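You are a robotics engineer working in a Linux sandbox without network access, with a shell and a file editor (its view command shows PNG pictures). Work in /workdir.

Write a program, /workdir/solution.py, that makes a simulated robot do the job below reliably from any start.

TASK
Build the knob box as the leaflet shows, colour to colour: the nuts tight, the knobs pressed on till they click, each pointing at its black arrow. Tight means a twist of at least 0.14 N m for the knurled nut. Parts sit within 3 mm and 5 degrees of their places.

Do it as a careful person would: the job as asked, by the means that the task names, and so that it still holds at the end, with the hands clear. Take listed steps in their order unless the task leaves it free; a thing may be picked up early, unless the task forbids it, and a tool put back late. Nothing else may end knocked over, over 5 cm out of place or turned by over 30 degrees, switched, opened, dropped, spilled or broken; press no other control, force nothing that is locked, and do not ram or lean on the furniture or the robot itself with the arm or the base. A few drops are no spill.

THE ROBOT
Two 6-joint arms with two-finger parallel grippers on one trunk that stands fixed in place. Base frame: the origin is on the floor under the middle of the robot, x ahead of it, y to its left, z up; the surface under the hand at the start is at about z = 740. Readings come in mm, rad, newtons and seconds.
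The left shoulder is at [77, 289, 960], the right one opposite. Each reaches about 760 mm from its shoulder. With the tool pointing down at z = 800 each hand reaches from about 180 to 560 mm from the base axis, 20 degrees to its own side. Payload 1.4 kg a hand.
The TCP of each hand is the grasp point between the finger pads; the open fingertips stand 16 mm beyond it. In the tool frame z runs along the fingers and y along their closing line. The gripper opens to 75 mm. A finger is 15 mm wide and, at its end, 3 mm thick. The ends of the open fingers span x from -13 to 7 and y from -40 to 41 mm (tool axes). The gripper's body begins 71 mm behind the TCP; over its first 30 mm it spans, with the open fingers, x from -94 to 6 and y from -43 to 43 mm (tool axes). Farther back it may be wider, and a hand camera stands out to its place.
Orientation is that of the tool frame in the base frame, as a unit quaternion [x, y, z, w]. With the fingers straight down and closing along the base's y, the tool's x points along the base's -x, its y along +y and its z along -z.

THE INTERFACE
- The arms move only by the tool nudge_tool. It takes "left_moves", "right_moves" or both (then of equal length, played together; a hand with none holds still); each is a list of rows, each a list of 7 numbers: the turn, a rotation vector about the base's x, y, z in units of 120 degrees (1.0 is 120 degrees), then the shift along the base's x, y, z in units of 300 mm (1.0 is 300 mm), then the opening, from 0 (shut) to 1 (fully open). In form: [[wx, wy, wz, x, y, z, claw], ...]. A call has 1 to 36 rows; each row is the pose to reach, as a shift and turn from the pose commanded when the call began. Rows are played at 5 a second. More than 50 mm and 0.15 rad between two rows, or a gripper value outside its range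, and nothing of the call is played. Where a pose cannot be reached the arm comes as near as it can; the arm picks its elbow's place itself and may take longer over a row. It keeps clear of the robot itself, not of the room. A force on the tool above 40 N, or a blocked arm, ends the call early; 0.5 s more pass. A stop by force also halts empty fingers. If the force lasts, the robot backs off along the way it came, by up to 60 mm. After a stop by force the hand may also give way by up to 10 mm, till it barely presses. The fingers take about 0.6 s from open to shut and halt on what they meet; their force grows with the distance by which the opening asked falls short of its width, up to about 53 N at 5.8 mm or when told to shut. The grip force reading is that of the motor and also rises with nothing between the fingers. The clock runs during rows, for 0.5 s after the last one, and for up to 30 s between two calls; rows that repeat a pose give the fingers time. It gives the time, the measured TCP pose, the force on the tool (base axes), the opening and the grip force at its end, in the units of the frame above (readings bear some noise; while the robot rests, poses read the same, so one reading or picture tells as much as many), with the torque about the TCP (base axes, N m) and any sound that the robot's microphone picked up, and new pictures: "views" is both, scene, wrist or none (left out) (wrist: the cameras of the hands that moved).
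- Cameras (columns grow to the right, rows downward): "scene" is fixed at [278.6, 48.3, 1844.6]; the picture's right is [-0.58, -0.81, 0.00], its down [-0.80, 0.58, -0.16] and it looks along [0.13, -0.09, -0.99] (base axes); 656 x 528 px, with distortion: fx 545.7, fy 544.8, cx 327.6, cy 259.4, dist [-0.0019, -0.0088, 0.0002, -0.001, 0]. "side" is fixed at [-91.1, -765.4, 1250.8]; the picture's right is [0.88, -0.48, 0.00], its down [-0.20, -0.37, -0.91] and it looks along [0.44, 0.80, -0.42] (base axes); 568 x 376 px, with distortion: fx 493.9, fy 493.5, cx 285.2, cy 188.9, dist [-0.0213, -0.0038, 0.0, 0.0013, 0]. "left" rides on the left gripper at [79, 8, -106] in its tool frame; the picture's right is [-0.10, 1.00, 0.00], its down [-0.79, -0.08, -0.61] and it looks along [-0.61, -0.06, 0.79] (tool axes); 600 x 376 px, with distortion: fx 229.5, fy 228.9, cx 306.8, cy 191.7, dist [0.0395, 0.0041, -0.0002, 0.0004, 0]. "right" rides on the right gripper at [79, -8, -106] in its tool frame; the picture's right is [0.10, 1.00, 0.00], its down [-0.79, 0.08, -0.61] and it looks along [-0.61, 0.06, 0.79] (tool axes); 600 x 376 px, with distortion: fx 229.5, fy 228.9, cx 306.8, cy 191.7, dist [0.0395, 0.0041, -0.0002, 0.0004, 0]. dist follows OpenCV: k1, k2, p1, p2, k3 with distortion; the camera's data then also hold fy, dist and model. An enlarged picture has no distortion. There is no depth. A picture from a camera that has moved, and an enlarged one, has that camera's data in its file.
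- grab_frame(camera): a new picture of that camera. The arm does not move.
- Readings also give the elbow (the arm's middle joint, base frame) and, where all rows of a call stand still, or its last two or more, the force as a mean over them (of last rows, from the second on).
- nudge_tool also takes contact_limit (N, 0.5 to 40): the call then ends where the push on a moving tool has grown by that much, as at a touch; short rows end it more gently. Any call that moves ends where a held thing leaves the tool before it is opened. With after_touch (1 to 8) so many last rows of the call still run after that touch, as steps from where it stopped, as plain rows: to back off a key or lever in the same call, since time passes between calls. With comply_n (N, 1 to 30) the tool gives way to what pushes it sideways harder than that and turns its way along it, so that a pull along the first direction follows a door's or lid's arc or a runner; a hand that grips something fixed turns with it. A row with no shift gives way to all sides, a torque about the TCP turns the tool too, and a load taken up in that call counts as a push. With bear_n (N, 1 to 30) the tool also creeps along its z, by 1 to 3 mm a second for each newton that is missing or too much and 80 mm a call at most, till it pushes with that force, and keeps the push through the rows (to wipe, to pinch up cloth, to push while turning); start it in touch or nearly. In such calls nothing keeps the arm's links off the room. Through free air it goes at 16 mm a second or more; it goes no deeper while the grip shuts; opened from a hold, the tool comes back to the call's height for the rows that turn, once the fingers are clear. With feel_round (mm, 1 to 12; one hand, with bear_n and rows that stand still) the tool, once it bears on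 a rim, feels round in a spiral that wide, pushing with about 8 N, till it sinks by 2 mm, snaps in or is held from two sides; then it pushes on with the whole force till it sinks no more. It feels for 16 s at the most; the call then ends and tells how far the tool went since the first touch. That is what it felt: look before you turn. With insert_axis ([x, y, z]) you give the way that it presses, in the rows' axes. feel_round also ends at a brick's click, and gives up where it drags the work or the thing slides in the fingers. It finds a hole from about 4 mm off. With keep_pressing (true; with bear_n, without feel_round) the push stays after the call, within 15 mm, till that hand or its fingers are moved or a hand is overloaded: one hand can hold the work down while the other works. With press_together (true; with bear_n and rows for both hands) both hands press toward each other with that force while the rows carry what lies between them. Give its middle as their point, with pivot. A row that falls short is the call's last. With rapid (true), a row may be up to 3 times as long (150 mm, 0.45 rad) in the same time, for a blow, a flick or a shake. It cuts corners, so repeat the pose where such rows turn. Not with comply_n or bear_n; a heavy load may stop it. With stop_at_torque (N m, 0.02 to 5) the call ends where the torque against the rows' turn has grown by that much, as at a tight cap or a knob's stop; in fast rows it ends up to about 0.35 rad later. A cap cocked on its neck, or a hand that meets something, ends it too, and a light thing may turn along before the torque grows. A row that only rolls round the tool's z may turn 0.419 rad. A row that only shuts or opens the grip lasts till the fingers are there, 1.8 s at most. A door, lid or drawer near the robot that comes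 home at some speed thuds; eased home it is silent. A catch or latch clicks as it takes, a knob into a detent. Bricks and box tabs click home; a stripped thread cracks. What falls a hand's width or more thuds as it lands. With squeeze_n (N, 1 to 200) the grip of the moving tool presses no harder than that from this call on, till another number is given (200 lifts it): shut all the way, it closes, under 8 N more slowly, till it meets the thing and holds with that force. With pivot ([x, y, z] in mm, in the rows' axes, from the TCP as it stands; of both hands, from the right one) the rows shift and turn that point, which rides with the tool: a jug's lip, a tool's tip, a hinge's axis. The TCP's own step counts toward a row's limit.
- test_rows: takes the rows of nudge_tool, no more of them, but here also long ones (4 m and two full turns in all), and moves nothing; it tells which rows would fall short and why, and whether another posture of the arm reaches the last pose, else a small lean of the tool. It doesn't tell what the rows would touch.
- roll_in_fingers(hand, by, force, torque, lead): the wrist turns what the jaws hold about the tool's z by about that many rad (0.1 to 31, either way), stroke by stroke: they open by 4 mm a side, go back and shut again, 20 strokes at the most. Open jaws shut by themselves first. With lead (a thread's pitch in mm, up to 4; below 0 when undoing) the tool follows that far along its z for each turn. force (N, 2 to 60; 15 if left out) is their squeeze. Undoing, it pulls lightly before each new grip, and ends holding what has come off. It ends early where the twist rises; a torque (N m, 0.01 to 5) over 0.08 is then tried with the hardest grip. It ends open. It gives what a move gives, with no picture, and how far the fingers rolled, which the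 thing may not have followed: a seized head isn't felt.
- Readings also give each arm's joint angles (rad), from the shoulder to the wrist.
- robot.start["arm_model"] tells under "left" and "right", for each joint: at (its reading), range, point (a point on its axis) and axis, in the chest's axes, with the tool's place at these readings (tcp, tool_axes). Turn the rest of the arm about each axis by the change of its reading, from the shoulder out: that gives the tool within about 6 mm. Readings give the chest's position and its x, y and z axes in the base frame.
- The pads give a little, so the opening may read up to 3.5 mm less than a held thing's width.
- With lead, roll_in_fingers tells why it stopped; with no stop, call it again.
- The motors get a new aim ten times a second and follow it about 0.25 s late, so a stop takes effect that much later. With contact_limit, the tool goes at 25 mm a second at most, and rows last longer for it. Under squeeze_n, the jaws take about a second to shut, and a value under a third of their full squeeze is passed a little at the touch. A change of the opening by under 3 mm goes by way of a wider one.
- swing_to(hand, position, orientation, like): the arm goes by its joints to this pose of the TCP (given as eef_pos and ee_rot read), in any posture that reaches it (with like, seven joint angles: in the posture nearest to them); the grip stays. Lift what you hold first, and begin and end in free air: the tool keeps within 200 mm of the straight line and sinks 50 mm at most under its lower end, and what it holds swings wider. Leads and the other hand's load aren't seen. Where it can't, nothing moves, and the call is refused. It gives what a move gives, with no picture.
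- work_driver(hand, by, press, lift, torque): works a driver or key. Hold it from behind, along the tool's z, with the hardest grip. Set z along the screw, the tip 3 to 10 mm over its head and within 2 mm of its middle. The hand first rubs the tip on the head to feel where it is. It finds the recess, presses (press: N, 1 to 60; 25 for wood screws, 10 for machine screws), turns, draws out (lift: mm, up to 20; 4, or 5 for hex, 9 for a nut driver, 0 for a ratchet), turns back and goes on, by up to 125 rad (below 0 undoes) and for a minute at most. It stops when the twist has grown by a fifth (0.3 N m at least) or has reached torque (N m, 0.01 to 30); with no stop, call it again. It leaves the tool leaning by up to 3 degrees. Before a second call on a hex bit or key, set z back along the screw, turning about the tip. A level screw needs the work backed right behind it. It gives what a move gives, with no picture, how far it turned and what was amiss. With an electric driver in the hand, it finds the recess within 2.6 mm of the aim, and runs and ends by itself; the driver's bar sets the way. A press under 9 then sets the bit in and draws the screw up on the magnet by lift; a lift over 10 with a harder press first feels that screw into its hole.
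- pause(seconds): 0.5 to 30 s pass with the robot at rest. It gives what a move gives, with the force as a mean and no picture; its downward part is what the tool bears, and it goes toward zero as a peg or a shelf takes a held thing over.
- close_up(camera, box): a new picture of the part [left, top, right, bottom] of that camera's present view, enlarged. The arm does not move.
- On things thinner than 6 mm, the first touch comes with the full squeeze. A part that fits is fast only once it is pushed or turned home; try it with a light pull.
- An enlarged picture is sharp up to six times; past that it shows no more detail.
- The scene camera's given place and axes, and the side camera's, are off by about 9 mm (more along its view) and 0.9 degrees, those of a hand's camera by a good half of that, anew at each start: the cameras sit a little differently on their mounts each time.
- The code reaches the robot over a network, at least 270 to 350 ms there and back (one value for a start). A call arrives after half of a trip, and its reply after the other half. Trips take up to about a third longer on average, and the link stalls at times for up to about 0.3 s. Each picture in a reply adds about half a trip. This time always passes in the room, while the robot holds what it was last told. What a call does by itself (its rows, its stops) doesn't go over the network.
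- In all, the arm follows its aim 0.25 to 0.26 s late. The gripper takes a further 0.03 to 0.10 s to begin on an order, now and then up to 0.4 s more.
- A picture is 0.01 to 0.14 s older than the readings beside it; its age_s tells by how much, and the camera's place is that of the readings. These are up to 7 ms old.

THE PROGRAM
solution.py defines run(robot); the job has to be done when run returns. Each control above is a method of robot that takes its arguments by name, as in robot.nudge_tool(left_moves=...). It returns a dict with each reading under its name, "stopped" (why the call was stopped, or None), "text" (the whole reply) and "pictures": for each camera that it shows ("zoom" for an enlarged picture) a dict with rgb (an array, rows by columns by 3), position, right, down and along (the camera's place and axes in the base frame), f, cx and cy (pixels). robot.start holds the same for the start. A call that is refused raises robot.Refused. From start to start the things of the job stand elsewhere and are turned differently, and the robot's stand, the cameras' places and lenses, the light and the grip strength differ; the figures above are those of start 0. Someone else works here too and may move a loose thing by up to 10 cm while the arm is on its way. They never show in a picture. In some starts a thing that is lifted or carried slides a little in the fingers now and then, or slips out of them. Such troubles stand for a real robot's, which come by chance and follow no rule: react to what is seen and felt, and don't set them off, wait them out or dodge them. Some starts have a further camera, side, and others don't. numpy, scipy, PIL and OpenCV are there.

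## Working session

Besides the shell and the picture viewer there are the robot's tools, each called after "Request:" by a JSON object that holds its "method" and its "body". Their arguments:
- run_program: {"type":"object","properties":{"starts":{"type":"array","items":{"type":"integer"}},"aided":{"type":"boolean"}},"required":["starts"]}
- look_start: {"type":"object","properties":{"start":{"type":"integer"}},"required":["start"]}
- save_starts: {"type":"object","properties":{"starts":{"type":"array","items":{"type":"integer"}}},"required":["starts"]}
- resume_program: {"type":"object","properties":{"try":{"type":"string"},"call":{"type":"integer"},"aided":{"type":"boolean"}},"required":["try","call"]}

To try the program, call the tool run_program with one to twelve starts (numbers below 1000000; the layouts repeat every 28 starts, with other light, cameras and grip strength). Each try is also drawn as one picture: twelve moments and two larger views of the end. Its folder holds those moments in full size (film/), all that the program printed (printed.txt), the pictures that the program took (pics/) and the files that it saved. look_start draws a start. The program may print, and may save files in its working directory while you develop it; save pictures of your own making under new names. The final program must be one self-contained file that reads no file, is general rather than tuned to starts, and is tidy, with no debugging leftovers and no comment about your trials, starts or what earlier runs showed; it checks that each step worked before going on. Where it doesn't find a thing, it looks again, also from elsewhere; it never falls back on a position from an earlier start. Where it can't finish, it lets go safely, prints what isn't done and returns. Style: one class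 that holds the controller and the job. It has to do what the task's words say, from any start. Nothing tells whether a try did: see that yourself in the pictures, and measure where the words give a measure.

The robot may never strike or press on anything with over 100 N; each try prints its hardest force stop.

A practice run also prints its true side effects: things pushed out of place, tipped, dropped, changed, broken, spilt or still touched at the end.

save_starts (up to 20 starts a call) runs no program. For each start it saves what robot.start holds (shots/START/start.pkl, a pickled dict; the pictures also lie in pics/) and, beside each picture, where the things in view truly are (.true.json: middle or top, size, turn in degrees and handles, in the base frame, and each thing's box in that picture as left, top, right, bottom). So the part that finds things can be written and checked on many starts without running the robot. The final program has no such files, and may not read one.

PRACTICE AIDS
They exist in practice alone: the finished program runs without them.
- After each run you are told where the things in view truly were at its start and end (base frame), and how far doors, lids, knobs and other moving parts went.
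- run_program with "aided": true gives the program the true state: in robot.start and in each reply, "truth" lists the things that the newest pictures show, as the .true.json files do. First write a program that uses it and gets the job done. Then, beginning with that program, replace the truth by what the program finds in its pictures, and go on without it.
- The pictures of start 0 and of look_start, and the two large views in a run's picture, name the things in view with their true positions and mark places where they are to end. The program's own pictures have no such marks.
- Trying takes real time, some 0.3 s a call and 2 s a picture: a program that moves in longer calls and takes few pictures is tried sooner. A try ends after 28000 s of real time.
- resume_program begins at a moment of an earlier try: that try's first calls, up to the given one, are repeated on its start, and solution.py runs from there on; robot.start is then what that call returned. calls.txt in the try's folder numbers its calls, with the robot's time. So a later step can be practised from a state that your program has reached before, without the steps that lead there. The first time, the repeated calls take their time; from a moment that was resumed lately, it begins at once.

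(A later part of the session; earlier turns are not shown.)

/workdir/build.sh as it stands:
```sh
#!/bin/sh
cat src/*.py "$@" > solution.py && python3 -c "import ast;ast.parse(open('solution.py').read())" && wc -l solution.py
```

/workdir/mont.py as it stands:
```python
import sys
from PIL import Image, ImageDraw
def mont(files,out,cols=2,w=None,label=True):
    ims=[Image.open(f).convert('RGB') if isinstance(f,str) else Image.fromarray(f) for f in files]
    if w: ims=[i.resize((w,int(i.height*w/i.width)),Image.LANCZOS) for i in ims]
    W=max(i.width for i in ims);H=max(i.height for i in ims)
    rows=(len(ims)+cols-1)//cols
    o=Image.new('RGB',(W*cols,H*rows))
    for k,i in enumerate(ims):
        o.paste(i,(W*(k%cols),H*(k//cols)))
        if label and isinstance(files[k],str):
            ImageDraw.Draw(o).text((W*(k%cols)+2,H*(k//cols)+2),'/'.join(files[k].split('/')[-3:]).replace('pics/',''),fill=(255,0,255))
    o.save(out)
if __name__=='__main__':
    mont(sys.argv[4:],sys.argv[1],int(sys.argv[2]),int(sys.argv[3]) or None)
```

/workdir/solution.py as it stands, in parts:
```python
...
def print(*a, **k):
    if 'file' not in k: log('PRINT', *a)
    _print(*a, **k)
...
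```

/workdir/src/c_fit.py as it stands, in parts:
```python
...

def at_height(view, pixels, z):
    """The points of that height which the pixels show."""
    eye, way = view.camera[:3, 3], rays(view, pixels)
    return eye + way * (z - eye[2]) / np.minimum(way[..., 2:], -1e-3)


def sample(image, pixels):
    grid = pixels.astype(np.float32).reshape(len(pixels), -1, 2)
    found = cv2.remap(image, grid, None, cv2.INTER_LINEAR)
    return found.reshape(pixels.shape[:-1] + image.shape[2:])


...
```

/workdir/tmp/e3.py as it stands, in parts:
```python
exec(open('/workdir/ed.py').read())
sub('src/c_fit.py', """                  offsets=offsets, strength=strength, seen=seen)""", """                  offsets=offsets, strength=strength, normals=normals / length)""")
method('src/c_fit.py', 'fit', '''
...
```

```bash
cd /workdir && for s in 143 157 159; do echo == $s; grep -E "NEAR|plan|grip|NOTE|SURVEY|lower" runs/040_start$s/log.txt | grep -B4 -A1 "NOTE" | cut -c1-190; done; echo; echo widths; for r in 034 036 037 038 039 040; do echo -n "$r: "; grep -hE "grip .*\((0|48|46|18|36), 200\)" runs/${r}_*/log.txt | awk '{for(i=1;i<=NF;i++) if($i=="200)") w=$(i+1); if (w>56 && w<58.5) {p+=w;n++} else if (w>58.5) {c+=w;m++}} END {print "panel",(n?p/n:0),n,"case",(m?c/m:0),m}'; done
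```

```text
== 143
[160 316] NEAR case 222 25 62
[160 316]   plan case left lean -10 w 60 final True [222.  25. 740.] yaw62.0 tilt0.0
[163 322]   plan case left lean -10 w 60 final True [222.  25. 740.] yaw62.0 tilt0.0
[165 327]   grip left (48, 200) 59.9 F [ 1.4 -2.7  1.9]
[167 336]   NOTE nudge_tool ['stopped in row 3 (left hand): the force on the tool passed its limit at 40 N (the readings are from after the stop); the commanded pose is now the measured one'
[181 357]  lower [-1.1 -5.2 19.7] (-1.7 -3.9 z16.3 F-4) (-2.1 -3.8 z14.2 F-4) (-1.8 -2.0 z11.6 F-2) (-2.0 -1.1 z8.0 F-4) (-1.7 0.2 z3.2 F-4) (-1.9 0.4 z1.8 F-0) (-2.1 0.3 z1.5 F-1) (-1.9 0.2
== 157
[112 214]    plan case left lean -10 w 30 final True [345.   0. 740.] yaw-90.0 tilt0.0
[114 245]    plan case left lean -10 w 30 final True [345.   0. 740.] yaw-90.0 tilt0.0
[117 250]    lower [-0.2  0.5  0.3] (-0.1 1.8 z-1.5 F3) (-0.3 1.1 z-1.5 F6) rot [-0.2 -0.  -0.2]
[118 252]    grip left (18, 200) 31.1 F [-0.1  2.8  4.1]
[119 255]     NOTE nudge_tool ['stopped in row 12 (left hand): the held thing left the tool; the commanded pose is now the measured one']
[139 261] SURVEY case 286 -18 y-90 t1; red pot 662 295 y77 t0; yellow pot 609 342 y159 t0; green pot 370 194 y-170 t0; blue pot 469 234 y-32 t0; panel 597 14 y-90 t1; red nut 452 -267 y-63 t
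[139 261]    plan case left lean 0 w 60 final True [345.   0. 740.] yaw-90.0 tilt0.0
[141 292]    plan case left lean 0 w 60 final True [345.   0. 740.] yaw-90.0 tilt0.0
[143 296]    grip left (48, 200) 59.9 F [ 0.5 -0.2  1.7]
[144 300]     NOTE nudge_tool ['stopped in row 12 (left hand): the held thing left the tool; the commanded pose is now the measured one']
[164 307] SURVEY case 321 -11 y-90 t1; red pot 662 295 y77 t0; yellow pot 609 342 y159 t0; green pot 370 194 y-170 t0; blue pot 469 234 y-32 t0; panel 597 14 y-90 t1; red nut 452 -267 y-63 t
--
[272 523]   lower [3.7 1.2 6.4] (1.2 1.9 z6.4 F4) rot [-0.2 -0.5  0.4]
[274 525]   grip right (40,) 40.0 F [-0.7 -0.4  0.5]
[293 531] SURVEY case 348 0 y-90 t1; red pot 662 295 y77 t0; yellow pot 609 342 y159 t0; green pot 370 194 y-170 t0; blue pot 469 234 y-32 t0; panel 597 14 y-90 t1; red nut 452 -267 y-63 t28
[293 531]   plan yellow knob left lean -10 w 24 final True [310. 200. 740.] yaw-90.0 tilt0.0
[294 563]    NOTE nudge_tool ["left hand out of reach, approached as far as the arm can: row 16 (row 16: the arm would meet the robot's body; short by 6.0 mm and 0.0 rad)"]
[313 568] SURVEY case 348 0 y-90 t1; red pot 662 295 y77 t0; yellow pot 609 342 y159 t0; green pot 370 194 y-170 t0; blue pot 469 234 y-31 t0; panel 597 14 y-90 t1; red nut 452 -267 y-63 t28
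== 159
[160 331]    plan case right lean -10 w 30 final False [285.   0. 740.] yaw120.0 tilt0.0
[163 338]    plan case right lean -10 w 30 final False [285.   0. 740.] yaw120.0 tilt0.0
[166 344]    lower [-0.2  0.7  0.5] (-0.5 0.4 z-1.3 F5) (0.5 0.3 z-1.5 F5) rot [-0.   0.1  0.1]
[167 345]    grip right (18, 200) 31.0 F [1.  0.4 5.6]
[168 347]     NOTE nudge_tool ['stopped in row 6 (right hand): the held thing left the tool; the commanded pose is now the measured one']
[187 353] SURVEY case 224 -68 y103 t1; red pot 631 174 y42 t0; yellow pot 402 442 y149 t0; green pot 553 365 y144 t0; blue pot 281 242 y178 t2; panel 540 65 y-90 t1; red nut 400 -219 y-90 t3
[187 353]    plan case right lean -10 w 30 final False [285.   0. 740.] yaw120.0 tilt0.0
[189 384]    plan case right lean -10 w 30 final False [285.   0. 740.] yaw120.0 tilt0.0
[192 390]    lower [-0.4 -0.2  1.2] (-1.2 0.1 z-1.4 F4) (0.0 -0.2 z-1.5 F4) rot [-0.  -0.  -0.3]
[193 392]    grip right (18, 200) 31.0 F [ 1.8 -0.6  5.4]
[194 395]     NOTE nudge_tool ['heard: thud', 'stopped in row 15 (right hand): the held thing left the tool; the commanded pose is now the measured one']
[213 401] SURVEY case 258 -34 y111 t1; red pot 631 174 y42 t0; yellow pot 402 442 y149 t0; green pot 553 365 y144 t0; blue pot 281 242 y178 t2; panel 540 65 y-90 t1; red nut 400 -219 y-90 t3

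widths
034: panel 57.0538 13 case 59.925 12
036: panel 57.0133 15 case 59.9857 7
037: panel 57.0846 13 case 59.95 4
038: panel 57.1214 14 case 59.9125 8
039: panel 57.2 3 case 59.8 2
040: panel 0  case 59.9133 15
```

```bash
cd /workdir && ./build.sh && cp solution.py bak/solution_041.py && cp -r src bak/src_041 && grep -nE "truth|DEV|pickle|imwrite|has_room|open\(" solution.py; awk 'length>88' solution.py; python3 - <<'E'
import ast,re,builtins
s=open('solution.py').read();t=ast.parse(s)
defs=[n.name for n in ast.walk(t) if isinstance(n,ast.FunctionDef)]
consts=[x.id for n in t.body if isinstance(n,ast.Assign) for tg in n.targets for x in ast.walk(tg) if isinstance(x,ast.Name)]
print('unused',[d for d in defs+consts if len(re.findall(r'\b'+d+r'\b',s))<2])
print('classes',[n.name for n in t.body if isinstance(n,ast.ClassDef)])
calls=set(re.findall(r'self\.(\w+)\(',s));print('undefined',calls-set(defs))
E
sed -n '/def reach_costs/,/def free_places/p' solution.py
```

```text
2060 solution.py
unused ['at_height', '__init__']
classes ['KnobBoxBuilder']
undefined set()
    def reach_costs(self, part, frames):
        """What it costs to hold a part so: by its pose, arm and grasp. The
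        barriers are the poses at which a hand has fallen short."""
        grasps = grasps_of(part)
        tools = np.array(frames)[:, None] @ np.array([g.tool for g in grasps])
        lean = np.arccos(np.clip(-tools[..., 2, 2], -1, 1))
        base = (np.array([g.cost for g in grasps]) + (lean / 0.6) ** 2
                + 10 * np.maximum(tools[..., 2, 0], 0) ** 2)
        lowest = (tools[..., 2, :3] @ hand_corners(grasps[-1].opening).T
                  + tools[..., 2, 3:]).min(axis=-1)
        feet = [[apply(f, part.form.skin)[:, 2].min()] for f in frames]
        base[lowest - feet < -10 * (part.kind == 'panel')] += 40
        for barrier in self.barriers:
            apart = norm((tools - barrier) * (120, 120, 120, 1), axis=(-2, -1))
            base += 30 * np.exp(-apart / 50)
        opening, costs = max(45, *(g.opening for g in grasps)), []
        for arm in self.arms:
            joints, margin = inverse(arm.chain, tools)
            margin = np.minimum(margin, inverse(arm.chain, lifted(tools, 70))[1])
            leeway = self.leeway(arm, tools, 0, opening)
            cost = (base + 0.2 / np.clip(margin, 0.01, 0.5)
                    + np.maximum(12 - leeway, 0) / 3
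                    + (joints[..., 5] / 2) ** 2 + (joints[..., 0] / 2) ** 2)
            costs.append(np.where((margin > 0.06) & (leeway > 0), cost, np.inf))
        return np.stack(costs, axis=1)

    def crowd_costs(self, part, frame, costs):
        """Those costs, with what the hand would come near at that pose."""
        hover = min(self.hover_of(part, frame), 0)
        near = [(p.form, p.pose) for p in self.parts
                if p is not part and p.pose is not None
                and norm(p.pose[:3, 3] - frame[:3, 3]) < p.form.reach + 200]
        # A case under a loose panel is known too roughly to bar any grasp.
        least = 2 * (frame is self.panel.pose and self.covers_case(frame))
        for index, grasp in enumerate(grasps_of(part)):
            if np.isinf(costs[:, index]).all():
                continue
            skin, shut = (apply(frame @ grasp.tool, hand_skin(width))
                          for width in (grasp.opening, grasp.width + 2.5))
            room, sunk = 0, (self.floor(skin) - skin[:, 2]).max()
            if sunk < -hover and distance_to(part.form, frame, shut) > 0.8:
                room = min([40] + [max(distance_to(*n, skin), least) for n in near])
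            costs[:, index] += (40 / room ** 2 + 5 * max(sunk - 6, 0)
                                if room > 1 else np.inf)
        return costs

    def free_places(self, part, attitude, wish, count):
```

```bash
cd /workdir && python3 - <<'E'
s=open('src/c_fit.py').read()
a=s.index('def at_height');b=s.index('def sample(')
open('src/c_fit.py','w').write(s[:a]+s[b:])
E
./build.sh && cp solution.py bak/solution_041.py && rm -rf bak/src_041 && cp -r src bak/src_041 && grep -c at_height solution.py; python3 -c "import solution; print(solution.run)"; tail -4 solution.py; md5sum solution.py
```

```text
2054 solution.py
0
<function run at 0x7f8a902a36a0>


def run(robot):
    KnobBoxBuilder(robot).build()
4d7dc4c6e7f59b8925f9e2f416d657e5  solution.py
```

Request:
{"method": "run_program", "body": {"starts": [20,21,22,23,24,25,26,27,5006,70011,31340,900011], "aided": false}}

```text
start 20: the program ran to its end; ended at 2068 s after 1026 calls; force stops 0; side effects: none; picture: runs/041_start20/film.png
truly, at the start (base frame, mm): knob box case middle [398.0, -73.0, 756.0], turned 140.0 degrees; red potentiometer middle [385.0, 96.0, 760.0], turned -15.0 degrees; yellow potentiometer middle [398.0, 158.0, 760.0], turned 12.0 degrees; green potentiometer middle [662.0, 38.0, 769.0], turned 80.0 degrees; blue potentiometer middle [675.0, 157.0, 769.0], turned -119.0 degrees; front panel middle [593.0, -85.0, 758.0], turned -90.0 degrees; knurled nut middle [476.0, 240.0, 753.0], turned 122.0 degrees; red knob middle [553.0, -305.0, 758.0], turned -55.0 degrees; knurled nut middle [638.0, 239.0, 753.0], turned 14.0 degrees; yellow knob middle [492.0, -224.0, 758.0], turned 59.0 degrees; knurled nut middle [536.0, -425.0, 753.0], turned -43.0 degrees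; green knob middle [495.0, -303.0, 758.0], turned -20.0 degrees; knurled nut middle [632.0, -360.0, 753.0], turned 117.0 degrees; blue knob middle [623.0, -262.0, 758.0], turned -118.0 degrees; blue wiping cloth middle [574.0, -588.0, 754.0], its own corners [[701.0, -699.0, 741.0], [703.0, -508.0, 741.0], [451.0, -497.0, 741.0], [445.0, -656.0, 741.0]], 45% lying open
truly, at the end (base frame, mm): knob box case middle [336.0, -2.0, 752.0], turned -90.0 degrees; red potentiometer middle [335.0, 82.0, 768.0], turned -90.0 degrees; yellow potentiometer middle [335.0, 26.0, 768.0], turned -92.0 degrees; green potentiometer middle [335.0, -30.0, 768.0], turned -92.0 degrees; blue potentiometer middle [336.0, -86.0, 768.0], turned -92.0 degrees; front panel middle [337.0, -2.0, 765.0], turned -89.0 degrees; knurled nut middle [339.0, 82.0, 770.0], turned 77.0 degrees; red knob middle [339.0, 82.0, 784.0], turned -90.0 degrees; knurled nut middle [340.0, 26.0, 770.0], turned -55.0 degrees; yellow knob middle [340.0, 26.0, 784.0], turned -90.0 degrees; knurled nut middle [340.0, -86.0, 770.0], turned 70.0 degrees; green knob middle [340.0, -30.0, 784.0], turned -90.0 degrees; knurled nut middle [340.0, -30.0, 770.0], turned 163.0 degrees; blue knob middle [340.0, -86.0, 784.0], turned -90.0 degrees
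Mishap: the green pot is not where it was
The box is built.

start 21: the program ran to its end; ended at 1824 s after 903 calls; force stops 0; side effects: none; picture: runs/041_start21/film.png
truly, at the start (base frame, mm): knob box case middle [438.0, 35.0, 758.0], turned 61.0 degrees; red potentiometer middle [433.0, 377.0, 760.0], turned -177.0 degrees; yellow potentiometer middle [379.0, 200.0, 760.0], turned 171.0 degrees; green potentiometer middle [630.0, 360.0, 769.0], turned 100.0 degrees; blue potentiometer middle [444.0, 292.0, 766.0], turned -33.0 degrees; front panel middle [593.0, 15.0, 758.0], turned -90.0 degrees; knurled nut middle [526.0, 301.0, 753.0], turned -91.0 degrees; red knob middle [543.0, -222.0, 758.0], turned 55.0 degrees; knurled nut middle [525.0, 391.0, 744.0], turned -32.0 degrees; yellow knob middle [435.0, -139.0, 749.0], turned 81.0 degrees; knurled nut middle [446.0, -218.0, 748.0], turned 100.0 degrees; green knob middle [350.0, -172.0, 749.0], turned 145.0 degrees; knurled nut middle [553.0, -263.0, 753.0], turned -90.0 degrees; blue knob middle [592.0, -150.0, 758.0], turned -24.0 degrees; blue wiping cloth middle [575.0, -488.0, 754.0], its own corners [[701.0, -599.0, 741.0], [703.0, -408.0, 741.0], [451.0, -397.0, 741.0], [445.0, -556.0, 741.0]], 45% lying open
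truly, at the end (base frame, mm): knob box case middle [344.0, 4.0, 752.0], turned -90.0 degrees; red potentiometer middle [343.0, 88.0, 768.0], turned -91.0 degrees; yellow potentiometer middle [342.0, 32.0, 768.0], turned -92.0 degrees; green potentiometer middle [343.0, -24.0, 768.0], turned -92.0 degrees; blue potentiometer middle [342.0, -80.0, 768.0], turned -93.0 degrees; front panel middle [344.0, 4.0, 765.0], turned -90.0 degrees; knurled nut middle [347.0, 32.0, 770.0], turned -94.0 degrees; red knob middle [347.0, 88.0, 784.0], turned -90.0 degrees; knurled nut middle [347.0, 88.0, 770.0], turned -36.0 degrees; yellow knob middle [347.0, 32.0, 784.0], turned -90.0 degrees; knurled nut middle [347.0, -24.0, 770.0], turned 104.0 degrees; green knob middle [347.0, -24.0, 784.0], turned -90.0 degrees; knurled nut middle [347.0, -80.0, 770.0], turned -30.0 degrees; blue knob middle [347.0, -80.0, 784.0], turned -90.0 degrees; blue wiping cloth middle [575.0, -488.0, 754.0], its own corners [[701.0, -599.0, 741.0], [703.0, -408.0, 741.0], [451.0, -397.0, 741.0], [445.0, -556.0, 741.0]], 45% lying open
The box is built.

start 22: the program ran to its end; ended at 1866 s after 915 calls; force stops 0; side effects: none; picture: runs/041_start22/film.png
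truly, at the start (base frame, mm): knob box case middle [353.0, -30.0, 756.0], turned 30.0 degrees; red potentiometer middle [363.0, 135.0, 760.0], turned 140.0 degrees; yellow potentiometer middle [635.0, 113.0, 769.0], turned -73.0 degrees; green potentiometer middle [560.0, 288.0, 769.0], turned 40.0 degrees; blue potentiometer middle [568.0, 196.0, 769.0], turned 91.0 degrees; front panel middle [543.0, -35.0, 758.0], turned -90.0 degrees; knurled nut middle [400.0, 289.0, 750.0], turned -164.0 degrees; red knob middle [555.0, -261.0, 758.0], turned 28.0 degrees; knurled nut middle [425.0, 346.0, 744.0], turned 68.0 degrees; yellow knob middle [445.0, -195.0, 758.0], turned -140.0 degrees; knurled nut middle [447.0, -311.0, 753.0], turned -90.0 degrees; green knob middle [411.0, -264.0, 758.0], turned 60.0 degrees; knurled nut middle [600.0, -321.0, 753.0], turned -122.0 degrees; blue knob middle [555.0, -195.0, 758.0], turned -29.0 degrees; blue wiping cloth middle [525.0, -538.0, 754.0], its own corners [[651.0, -649.0, 741.0], [653.0, -458.0, 741.0], [401.0, -447.0, 741.0], [395.0, -606.0, 741.0]], 45% lying open; knob project board middle [555.0, -35.0, 748.0], turned -90.0 degrees
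truly, at the end (base frame, mm): knob box case middle [337.0, 4.0, 752.0], turned -90.0 degrees; red potentiometer middle [336.0, 88.0, 768.0], turned -92.0 degrees; yellow potentiometer middle [336.0, 32.0, 768.0], turned -91.0 degrees; green potentiometer middle [336.0, -24.0, 768.0], turned -92.0 degrees; blue potentiometer middle [336.0, -80.0, 768.0], turned -92.0 degrees; front panel middle [338.0, 4.0, 765.0], turned -90.0 degrees; knurled nut middle [340.0, 32.0, 770.0], turned 96.0 degrees; red knob middle [341.0, 88.0, 784.0], turned -89.0 degrees; knurled nut middle [341.0, 88.0, 770.0], turned -1.0 degrees; yellow knob middle [340.0, 32.0, 784.0], turned -90.0 degrees; knurled nut middle [340.0, -24.0, 770.0], turned -97.0 degrees; green knob middle [340.0, -24.0, 784.0], turned -90.0 degrees; knurled nut middle [341.0, -80.0, 770.0], turned -129.0 degrees; blue knob middle [341.0, -80.0, 784.0], turned -90.0 degrees; blue wiping cloth middle [525.0, -538.0, 754.0], its own corners [[651.0, -649.0, 741.0], [653.0, -458.0, 741.0], [401.0, -447.0, 741.0], [395.0, -606.0, 741.0]], 45% lying open
Mishap: the yellow pot is not where it was
The box is built.

start 23: the program ran to its end; ended at 1744 s after 843 calls; force stops 0; side effects: none; picture: runs/041_start23/film.png
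truly, at the start (base frame, mm): knob box case middle [393.0, -18.0, 758.0], turned -64.0 degrees; red potentiometer middle [615.0, 44.0, 769.0], turned 104.0 degrees; yellow potentiometer middle [631.0, 98.0, 769.0], turned -5.0 degrees; green potentiometer middle [547.0, 66.0, 769.0], turned 95.0 degrees; blue potentiometer middle [571.0, 185.0, 769.0], turned -19.0 degrees; front panel middle [543.0, -85.0, 758.0], turned -90.0 degrees; knurled nut middle [475.0, 189.0, 753.0], turned -173.0 degrees; red knob middle [534.0, -304.0, 758.0], turned 49.0 degrees; knurled nut middle [505.0, 242.0, 753.0], turned 62.0 degrees; yellow knob middle [457.0, -175.0, 758.0], turned 131.0 degrees; knurled nut middle [457.0, -401.0, 753.0], turned 158.0 degrees; green knob middle [295.0, -213.0, 749.0], turned 40.0 degrees; knurled nut middle [521.0, -377.0, 753.0], turned -47.0 degrees; blue knob middle [503.0, -247.0, 758.0], turned -110.0 degrees; blue wiping cloth middle [524.0, -588.0, 754.0], its own corners [[651.0, -699.0, 741.0], [653.0, -508.0, 741.0], [401.0, -497.0, 741.0], [395.0, -656.0, 741.0]], 45% lying open
truly, at the end (base frame, mm): knob box case middle [341.0, -5.0, 752.0], turned -91.0 degrees; red potentiometer middle [341.0, 79.0, 768.0], turned -93.0 degrees; yellow potentiometer middle [340.0, 24.0, 768.0], turned -91.0 degrees; green potentiometer middle [339.0, -33.0, 768.0], turned -93.0 degrees; blue potentiometer middle [339.0, -89.0, 768.0], turned -93.0 degrees; front panel middle [342.0, -4.0, 765.0], turned -91.0 degrees; knurled nut middle [344.0, 24.0, 770.0], turned 114.0 degrees; red knob middle [345.0, 79.0, 784.0], turned -90.0 degrees; knurled nut middle [345.0, 79.0, 770.0], turned -8.0 degrees; yellow knob middle [344.0, 24.0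, 784.0], turned -91.0 degrees; knurled nut middle [343.0, -89.0, 770.0], turned 153.0 degrees; green knob middle [344.0, -33.0, 784.0], turned -90.0 degrees; knurled nut middle [344.0, -33.0, 770.0], turned 3.0 degrees; blue knob middle [343.0, -89.0, 784.0], turned -90.0 degrees
The box is built.

start 24: the program ran to its end; ended at 1874 s after 897 calls; force stops 0; side effects: none; picture: runs/041_start24/film.png
truly, at the start (base frame, mm): knob box case middle [450.0, 65.0, 761.0], turned -90.0 degrees; red potentiometer middle [547.0, 464.0, 760.0], turned 115.0 degrees; yellow potentiometer middle [596.0, 357.0, 769.0], turned -75.0 degrees; green potentiometer middle [598.0, -85.0, 769.0], turned -164.0 degrees; blue potentiometer middle [355.0, 286.0, 760.0], turned 40.0 degrees; front panel middle [543.0, 65.0, 758.0], turned -90.0 degrees; knurled nut middle [440.0, 320.0, 753.0], turned 85.0 degrees; red knob middle [568.0, -176.0, 758.0], turned -150.0 degrees; knurled nut middle [567.0, 297.0, 753.0], turned -45.0 degrees; yellow knob middle [408.0, -100.0, 758.0], turned 68.0 degrees; knurled nut middle [517.0, -338.0, 744.0], turned -75.0 degrees; green knob middle [422.0, -150.0, 758.0], turned 10.0 degrees; knurled nut middle [515.0, -237.0, 753.0], turned 32.0 degrees; blue knob middle [550.0, -99.0, 758.0], turned 21.0 degrees; knob project board middle [555.0, 65.0, 748.0], turned -90.0 degrees; blue wiping cloth middle [525.0, -438.0, 754.0], its own corners [[651.0, -549.0, 741.0], [653.0, -358.0, 741.0], [401.0, -347.0, 741.0], [395.0, -506.0, 741.0]], 45% lying open
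truly, at the end (base frame, mm): knob box case middle [340.0, 6.0, 752.0], turned -90.0 degrees; red potentiometer middle [338.0, 90.0, 768.0], turned -92.0 degrees; yellow potentiometer middle [339.0, 34.0, 768.0], turned -92.0 degrees; green potentiometer middle [339.0, -22.0, 768.0], turned -92.0 degrees; blue potentiometer middle [339.0, -78.0, 768.0], turned -92.0 degrees; front panel middle [340.0, 6.0, 765.0], turned -90.0 degrees; knurled nut middle [343.0, 89.0, 770.0], turned -17.0 degrees; red knob middle [343.0, 89.0, 784.0], turned -90.0 degrees; knurled nut middle [343.0, 33.0, 770.0], turned 133.0 degrees; yellow knob middle [343.0, 33.0, 784.0], turned -89.0 degrees; knurled nut middle [343.0, -79.0, 770.0], turned -83.0 degrees; green knob middle [343.0, -23.0, 784.0], turned -90.0 degrees; knurled nut middle [343.0, -23.0, 770.0], turned 27.0 degrees; blue knob middle [343.0, -79.0, 784.0], turned -90.0 degrees; blue wiping cloth middle [525.0, -438.0, 754.0], its own corners [[651.0, -549.0, 741.0], [653.0, -358.0, 741.0], [401.0, -347.0, 741.0], [395.0, -506.0, 741.0]], 45% lying open
The box is built.

start 25: the program ran to its end; ended at 2017 s after 991 calls; force stops 0; side effects: none; picture: runs/041_start25/film.png
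truly, at the start (base frame, mm): knob box case middle [450.0, 65.0, 761.0], turned -90.0 degrees; red potentiometer middle [289.0, 257.0, 760.0], turned 170.0 degrees; yellow potentiometer middle [362.0, 111.0, 760.0], turned -118.0 degrees; green potentiometer middle [632.0, 25.0, 769.0], turned -136.0 degrees; blue potentiometer middle [421.0, 351.0, 769.0], turned 172.0 degrees; front panel middle [543.0, 65.0, 758.0], turned -90.0 degrees; knurled nut middle [403.0, 412.0, 750.0], turned -7.0 degrees; red knob middle [492.0, -186.0, 758.0], turned 159.0 degrees; knurled nut middle [579.0, 403.0, 753.0], turned -102.0 degrees; yellow knob middle [445.0, -95.0, 758.0], turned -140.0 degrees; knurled nut middle [465.0, -255.0, 753.0], turned 163.0 degrees; green knob middle [297.0, -74.0, 749.0], turned 118.0 degrees; knurled nut middle [560.0, -228.0, 753.0], turned 132.0 degrees; blue knob middle [571.0, -96.0, 758.0], turned 159.0 degrees; knob project board middle [555.0, 65.0, 748.0], turned -90.0 degrees
truly, at the end (base frame, mm): knob box case middle [351.0, 2.0, 752.0], turned -91.0 degrees; red potentiometer middle [352.0, 86.0, 768.0], turned -94.0 degrees; yellow potentiometer middle [351.0, 30.0, 768.0], turned -94.0 degrees; green potentiometer middle [349.0, -26.0, 768.0], turned -93.0 degrees; blue potentiometer middle [348.0, -82.0, 768.0], turned -94.0 degrees; front panel middle [352.0, 2.0, 765.0], turned -91.0 degrees; knurled nut middle [355.0, 29.0, 770.0], turned -169.0 degrees; red knob middle [356.0, 85.0, 784.0], turned -92.0 degrees; knurled nut middle [356.0, 85.0, 770.0], turned -43.0 degrees; yellow knob middle [355.0, 29.0, 784.0], turned -91.0 degrees; knurled nut middle [353.0, -83.0, 770.0], turned 154.0 degrees; green knob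 middle [354.0, -26.0, 784.0], turned -91.0 degrees; knurled nut middle [354.0, -26.0, 770.0], turned 67.0 degrees; blue knob middle [353.0, -83.0, 784.0], turned -92.0 degrees; blue wiping cloth middle [525.0, -438.0, 754.0], its own corners [[651.0, -549.0, 741.0], [653.0, -358.0, 741.0], [401.0, -347.0, 741.0], [395.0, -506.0, 741.0]], 45% lying open
Mishap: stopped in row 13 (left hand): the held thing left the tool; the commanded pose is now the measured one
The box is built.

start 26: the program ran to its end; ended at 1818 s after 906 calls; force stops 0; side effects: none; picture: runs/041_start26/film.png
truly, at the start (base frame, mm): knob box case middle [354.0, -18.0, 756.0], turned 32.0 degrees; red potentiometer middle [512.0, 347.0, 769.0], turned -102.0 degrees; yellow potentiometer middle [336.0, 279.0, 760.0], turned -147.0 degrees; green potentiometer middle [617.0, 269.0, 769.0], turned -161.0 degrees; blue potentiometer middle [642.0, 6.0, 769.0], turned -18.0 degrees; front panel middle [543.0, 15.0, 758.0], turned -90.0 degrees; knurled nut middle [452.0, 363.0, 753.0], turned -39.0 degrees; red knob middle [503.0, -205.0, 758.0], turned -55.0 degrees; knurled nut middle [535.0, 277.0, 753.0], turned -33.0 degrees; yellow knob middle [426.0, -130.0, 758.0], turned 97.0 degrees; knurled nut middle [368.0, -264.0, 744.0], turned -57.0 degrees; green knob middle [360.0, -154.0, 749.0], turned -99.0 degrees; knurled nut middle [482.0, -292.0, 753.0], turned -95.0 degrees; blue knob middle [503.0, -147.0, 758.0], turned -110.0 degrees; knob project board middle [555.0, 15.0, 748.0], turned -90.0 degrees
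truly, at the end (base frame, mm): knob box case middle [346.0, 1.0, 752.0], turned -90.0 degrees; red potentiometer middle [345.0, 84.0, 768.0], turned -92.0 degrees; yellow potentiometer middle [345.0, 29.0, 768.0], turned -91.0 degrees; green potentiometer middle [344.0, -28.0, 768.0], turned -93.0 degrees; blue potentiometer middle [344.0, -83.0, 768.0], turned -92.0 degrees; front panel middle [346.0, 1.0, 765.0], turned -91.0 degrees; knurled nut middle [350.0, 84.0, 770.0], turned -106.0 degrees; red knob middle [350.0, 84.0, 784.0], turned -91.0 degrees; knurled nut middle [349.0, 29.0, 770.0], turned -38.0 degrees; yellow knob middle [349.0, 29.0, 784.0], turned -91.0 degrees; knurled nut middle [349.0, -28.0, 770.0], turned -68.0 degrees; green knob middle [349.0, -28.0, 784.0], turned -90.0 degrees; knurled nut middle [348.0, -83.0, 770.0], turned -101.0 degrees; blue knob middle [348.0, -83.0, 784.0], turned -91.0 degrees; blue wiping cloth middle [525.0, -488.0, 754.0], its own corners [[651.0, -599.0, 741.0], [653.0, -408.0, 741.0], [401.0, -397.0, 741.0], [395.0, -556.0, 741.0]], 45% lying open
The box is built.

start 27: the program ran to its end; ended at 1802 s after 837 calls; force stops 0; side effects: none; picture: runs/041_start27/film.png
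truly, at the start (base frame, mm): knob box case middle [349.0, 22.0, 756.0], turned 127.0 degrees; red potentiometer middle [572.0, 267.0, 769.0], turned -87.0 degrees; yellow potentiometer middle [462.0, 270.0, 769.0], turned 100.0 degrees; green potentiometer middle [454.0, 164.0, 769.0], turned 36.0 degrees; blue potentiometer middle [359.0, 178.0, 760.0], turned 106.0 degrees; front panel middle [543.0, -35.0, 758.0], turned -90.0 degrees; knurled nut middle [358.0, 262.0, 744.0], turned 118.0 degrees; red knob middle [584.0, -234.0, 758.0], turned -65.0 degrees; knurled nut middle [536.0, 227.0, 753.0], turned 151.0 degrees; yellow knob middle [412.0, -178.0, 758.0], turned 178.0 degrees; knurled nut middle [411.0, -323.0, 753.0], turned -142.0 degrees; green knob middle [433.0, -269.0, 758.0], turned -24.0 degrees; knurled nut middle [483.0, -324.0, 753.0], turned -170.0 degrees; blue knob middle [532.0, -198.0, 758.0], turned -99.0 degrees; knob project board middle [555.0, -35.0, 748.0], turned -90.0 degrees
truly, at the end (base frame, mm): knob box case middle [340.0, 1.0, 752.0], turned -90.0 degrees; red potentiometer middle [339.0, 85.0, 768.0], turned -92.0 degrees; yellow potentiometer middle [338.0, 29.0, 768.0], turned -91.0 degrees; green potentiometer middle [339.0, -27.0, 768.0], turned -92.0 degrees; blue potentiometer middle [338.0, -83.0, 768.0], turned -93.0 degrees; front panel middle [340.0, 1.0, 765.0], turned -90.0 degrees; knurled nut middle [343.0, 85.0, 770.0], turned 50.0 degrees; red knob middle [343.0, 85.0, 784.0], turned -91.0 degrees; knurled nut middle [343.0, 29.0, 770.0], turned -154.0 degrees; yellow knob middle [343.0, 29.0, 784.0], turned -90.0 degrees; knurled nut middle [343.0, -27.0, 770.0], turned -145.0 degrees; green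 knob middle [343.0, -27.0, 784.0], turned -90.0 degrees; knurled nut middle [343.0, -83.0, 770.0], turned -164.0 degrees; blue knob middle [343.0, -83.0, 784.0], turned -90.0 degrees; blue wiping cloth middle [525.0, -538.0, 754.0], its own corners [[651.0, -649.0, 741.0], [653.0, -458.0, 741.0], [401.0, -447.0, 741.0], [395.0, -606.0, 741.0]], 45% lying open
The box is built.

start 5006: the program ran to its end; ended at 1829 s after 895 calls; force stops 0; side effects: none; picture: runs/041_start5006/film.png
truly, at the start (base frame, mm): knob box case middle [353.0, -30.0, 756.0], turned 30.0 degrees; red potentiometer middle [363.0, 135.0, 760.0], turned 140.0 degrees; yellow potentiometer middle [635.0, 113.0, 769.0], turned -73.0 degrees; green potentiometer middle [560.0, 288.0, 769.0], turned 40.0 degrees; blue potentiometer middle [568.0, 196.0, 769.0], turned 91.0 degrees; front panel middle [543.0, -35.0, 758.0], turned -90.0 degrees; knurled nut middle [400.0, 289.0, 750.0], turned -164.0 degrees; red knob middle [555.0, -261.0, 758.0], turned 28.0 degrees; knurled nut middle [425.0, 346.0, 744.0], turned 68.0 degrees; yellow knob middle [445.0, -195.0, 758.0], turned -140.0 degrees; knurled nut middle [447.0, -311.0, 753.0], turned -90.0 degrees; green knob middle [411.0, -264.0, 758.0], turned 60.0 degrees; knurled nut middle [600.0, -321.0, 753.0], turned -122.0 degrees; blue knob middle [555.0, -195.0, 758.0], turned -29.0 degrees; blue wiping cloth middle [525.0, -538.0, 754.0], its own corners [[651.0, -649.0, 741.0], [653.0, -458.0, 741.0], [401.0, -447.0, 741.0], [395.0, -606.0, 741.0]], 45% lying open; knob project board middle [555.0, -35.0, 748.0], turned -90.0 degrees
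truly, at the end (base frame, mm): knob box case middle [337.0, 6.0, 752.0], turned -89.0 degrees; red potentiometer middle [335.0, 90.0, 768.0], turned -91.0 degrees; yellow potentiometer middle [335.0, 34.0, 768.0], turned -91.0 degrees; green potentiometer middle [336.0, -23.0, 768.0], turned -92.0 degrees; blue potentiometer middle [337.0, -79.0, 768.0], turned -92.0 degrees; front panel middle [338.0, 5.0, 765.0], turned -89.0 degrees; knurled nut middle [340.0, 33.0, 770.0], turned 110.0 degrees; red knob middle [339.0, 89.0, 784.0], turned -89.0 degrees; knurled nut middle [339.0, 89.0, 770.0], turned -1.0 degrees; yellow knob middle [340.0, 33.0, 784.0], turned -89.0 degrees; knurled nut middle [341.0, -23.0, 770.0], turned -114.0 degrees; green knob middle [341.0, -23.0, 784.0], turned -89.0 degrees; knurled nut middle [341.0, -79.0, 770.0], turned -110.0 degrees; blue knob middle [341.0, -79.0, 784.0], turned -90.0 degrees; blue wiping cloth middle [525.0, -538.0, 754.0], its own corners [[651.0, -649.0, 741.0], [653.0, -458.0, 741.0], [401.0, -447.0, 741.0], [395.0, -606.0, 741.0]], 45% lying open
The box is built.

start 70011: the program ran to its end; ended at 1914 s after 930 calls; force stops 0; side effects: none; picture: runs/041_start70011/film.png
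truly, at the start (base frame, mm): knob box case middle [405.0, 50.0, 756.0], turned 158.0 degrees; red potentiometer middle [634.0, 344.0, 769.0], turned 64.0 degrees; yellow potentiometer middle [484.0, 378.0, 765.0], turned 128.0 degrees; green potentiometer middle [492.0, -45.0, 769.0], turned -88.0 degrees; blue potentiometer middle [694.0, 137.0, 769.0], turned -101.0 degrees; front panel middle [593.0, 15.0, 758.0], turned -90.0 degrees; knurled nut middle [465.0, 302.0, 753.0], turned 8.0 degrees; red knob middle [595.0, -172.0, 758.0], turned -163.0 degrees; knurled nut middle [625.0, 276.0, 753.0], turned 0.0 degrees; yellow knob middle [446.0, -124.0, 754.0], turned -14.0 degrees; knurled nut middle [352.0, -238.0, 744.0], turned -179.0 degrees; green knob middle [432.0, -224.0, 752.0], turned 98.0 degrees; knurled nut middle [534.0, -291.0, 753.0], turned -31.0 degrees; blue knob middle [553.0, -147.0, 758.0], turned -110.0 degrees; knob project board middle [605.0, 15.0, 748.0], turned -90.0 degrees
truly, at the end (base frame, mm): knob box case middle [340.0, -5.0, 752.0], turned -91.0 degrees; red potentiometer middle [340.0, 79.0, 768.0], turned -92.0 degrees; yellow potentiometer middle [339.0, 23.0, 768.0], turned -93.0 degrees; green potentiometer middle [338.0, -33.0, 768.0], turned -93.0 degrees; blue potentiometer middle [337.0, -89.0, 768.0], turned -93.0 degrees; front panel middle [340.0, -4.0, 765.0], turned -91.0 degrees; knurled nut middle [345.0, 79.0, 770.0], turned -78.0 degrees; red knob middle [345.0, 79.0, 784.0], turned -91.0 degrees; knurled nut middle [344.0, 23.0, 770.0], turned -60.0 degrees; yellow knob middle [344.0, 23.0, 784.0], turned -91.0 degrees; knurled nut middle [343.0, -33.0, 770.0], turned 164.0 degrees; green knob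 middle [343.0, -33.0, 784.0], turned -92.0 degrees; knurled nut middle [342.0, -89.0, 770.0], turned -101.0 degrees; blue knob middle [342.0, -89.0, 784.0], turned -91.0 degrees
The box is built.

start 31340: the program ran to its end; ended at 1971 s after 1017 calls; force stops 0; side effects: none; picture: runs/041_start31340/film.png
truly, at the start (base frame, mm): knob box case middle [413.0, 31.0, 757.0], turned -17.0 degrees; red potentiometer middle [625.0, 128.0, 769.0], turned 47.0 degrees; yellow potentiometer middle [439.0, 322.0, 763.0], turned -52.0 degrees; green potentiometer middle [693.0, -118.0, 769.0], turned -42.0 degrees; blue potentiometer middle [378.0, 152.0, 760.0], turned -142.0 degrees; front panel middle [593.0, -35.0, 758.0], turned -90.0 degrees; knurled nut middle [477.0, 265.0, 753.0], turned 92.0 degrees; red knob middle [593.0, -248.0, 758.0], turned -43.0 degrees; knurled nut middle [603.0, 304.0, 753.0], turned 162.0 degrees; yellow knob middle [507.0, -152.0, 758.0], turned 0.0 degrees; knurled nut middle [446.0, -321.0, 748.0], turned 160.0 degrees; green knob middle [485.0, -246.0, 758.0], turned 53.0 degrees; knurled nut middle [596.0, -369.0, 753.0], turned 175.0 degrees; blue knob middle [553.0, -197.0, 758.0], turned -110.0 degrees; knob project board middle [605.0, -35.0, 748.0], turned -90.0 degrees
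truly, at the end (base frame, mm): knob box case middle [343.0, 5.0, 752.0], turned -90.0 degrees; red potentiometer middle [342.0, 89.0, 768.0], turned -92.0 degrees; yellow potentiometer middle [342.0, 33.0, 768.0], turned -93.0 degrees; green potentiometer middle [342.0, -23.0, 768.0], turned -93.0 degrees; blue potentiometer middle [342.0, -79.0, 768.0], turned -93.0 degrees; front panel middle [343.0, 5.0, 765.0], turned -90.0 degrees; knurled nut middle [346.0, 32.0, 770.0], turned 22.0 degrees; red knob middle [346.0, 89.0, 784.0], turned -90.0 degrees; knurled nut middle [346.0, 89.0, 770.0], turned 90.0 degrees; yellow knob middle [346.0, 32.0, 784.0], turned -90.0 degrees; knurled nut middle [346.0, -24.0, 770.0], turned 147.0 degrees; green knob middle [346.0, -24.0, 784.0], turned -89.0 degrees; knurled nut middle [346.0, -80.0, 770.0], turned 174.0 degrees; blue knob middle [346.0, -80.0, 784.0], turned -90.0 degrees
The box is built.

start 900011: the program ran to its end; ended at 2056 s after 986 calls; force stops 0; side effects: none; picture: runs/041_start900011/film.png
truly, at the start (base frame, mm): knob box case middle [629.0, 41.0, 761.0], turned -91.0 degrees; red potentiometer middle [362.0, 144.0, 760.0], turned 132.0 degrees; yellow potentiometer middle [471.0, 165.0, 769.0], turned -45.0 degrees; green potentiometer middle [392.0, 336.0, 765.0], turned -142.0 degrees; blue potentiometer middle [610.0, 227.0, 769.0], turned 172.0 degrees; front panel middle [543.0, 65.0, 758.0], turned -90.0 degrees; knurled nut middle [460.0, 343.0, 753.0], turned -90.0 degrees; red knob middle [503.0, -155.0, 758.0], turned -55.0 degrees; knurled nut middle [603.0, 321.0, 753.0], turned 50.0 degrees; yellow knob middle [332.0, -35.0, 749.0], turned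 -127.0 degrees; knurled nut middle [447.0, -250.0, 753.0], turned -9.0 degrees; green knob middle [271.0, -59.0, 749.0], turned -27.0 degrees; knurled nut middle [558.0, -185.0, 753.0], turned 176.0 degrees; blue knob middle [484.0, -82.0, 758.0], turned -57.0 degrees; knob project board middle [555.0, 65.0, 748.0], turned -90.0 degrees; blue wiping cloth middle [525.0, -438.0, 754.0], its own corners [[651.0, -549.0, 741.0], [653.0, -358.0, 741.0], [401.0, -347.0, 741.0], [395.0, -505.0, 741.0]], 45% lying open
truly, at the end (base frame, mm): knob box case middle [339.0, 5.0, 752.0], turned -91.0 degrees; red potentiometer middle [338.0, 89.0, 768.0], turned -93.0 degrees; yellow potentiometer middle [338.0, 33.0, 768.0], turned -93.0 degrees; green potentiometer middle [337.0, -23.0, 768.0], turned -92.0 degrees; blue potentiometer middle [336.0, -79.0, 768.0], turned -92.0 degrees; front panel middle [339.0, 5.0, 765.0], turned -91.0 degrees; knurled nut middle [343.0, 88.0, 770.0], turned -159.0 degrees; red knob middle [343.0, 88.0, 784.0], turned -91.0 degrees; knurled nut middle [342.0, 32.0, 770.0], turned -5.0 degrees; yellow knob middle [342.0, 32.0, 784.0], turned -91.0 degrees; knurled nut middle [341.0, -79.0, 770.0], turned -53.0 degrees; green knob middle [341.0, -23.0, 784.0], turned -91.0 degrees; knurled nut middle [341.0, -23.0, 770.0], turned -64.0 degrees; blue knob middle [341.0, -79.0, 784.0], turned -91.0 degrees; blue wiping cloth middle [525.0, -438.0, 754.0], its own corners [[651.0, -549.0, 741.0], [653.0, -358.0, 741.0], [401.0, -347.0, 741.0], [395.0, -505.0, 741.0]], 45% lying open
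Mishap: stopped in row 1 (left hand): the held thing left the tool; the commanded pose is now the measured one
The box is built.
```

```bash
cd /workdir && md5sum solution.py bak/solution_041.py && python3 -m py_compile solution.py && grep -nE "truth|open\(|imwrite|\.save\(|pickle" solution.py | head; ls runs | grep '^041'; ls runs/041_start25 runs/041_start25/film; for d in runs/041_*; do echo "== $d"; tail -n 6 $d/printed.txt; done
```

```text
4d7dc4c6e7f59b8925f9e2f416d657e5  solution.py
4d7dc4c6e7f59b8925f9e2f416d657e5  bak/solution_041.py
041_start20
041_start21
041_start22
041_start23
041_start24
041_start25
041_start26
041_start27
041_start31340
041_start5006
041_start70011
041_start900011
runs/041_start25:
calls.txt
film
film.png
pics
printed.txt
solution.py

runs/041_start25/film:
00_0s.png
01_48s.png
02_126s.png
03_208s.png
04_329s.png
05_461s.png
06_705s.png
07_975s.png
08_1206s.png
09_1418s.png
10_1749s.png
11_2017s.png
== runs/041_start20
Mishap: the green pot is not where it was
The box is built.
== runs/041_start21
The box is built.
== runs/041_start22
Mishap: the yellow pot is not where it was
The box is built.
== runs/041_start23
The box is built.
== runs/041_start24
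The box is built.
== runs/041_start25
Mishap: stopped in row 13 (left hand): the held thing left the tool; the commanded pose is now the measured one
The box is built.
== runs/041_start26
The box is built.
== runs/041_start27
The box is built.
== runs/041_start31340
The box is built.
== runs/041_start5006
The box is built.
== runs/041_start70011
The box is built.
== runs/041_start900011
Mishap: stopped in row 1 (left hand): the held thing left the tool; the commanded pose is now the measured one
The box is built.
```

```bash
cd /workdir && python3 mont.py /workdir/end041.png 4 480 runs/041_*/film/11_*.png; ls -la /workdir/end041*
```

```text
-rw-r--r-- 1 agent agent 1711174 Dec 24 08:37 /workdir/end041.png
```

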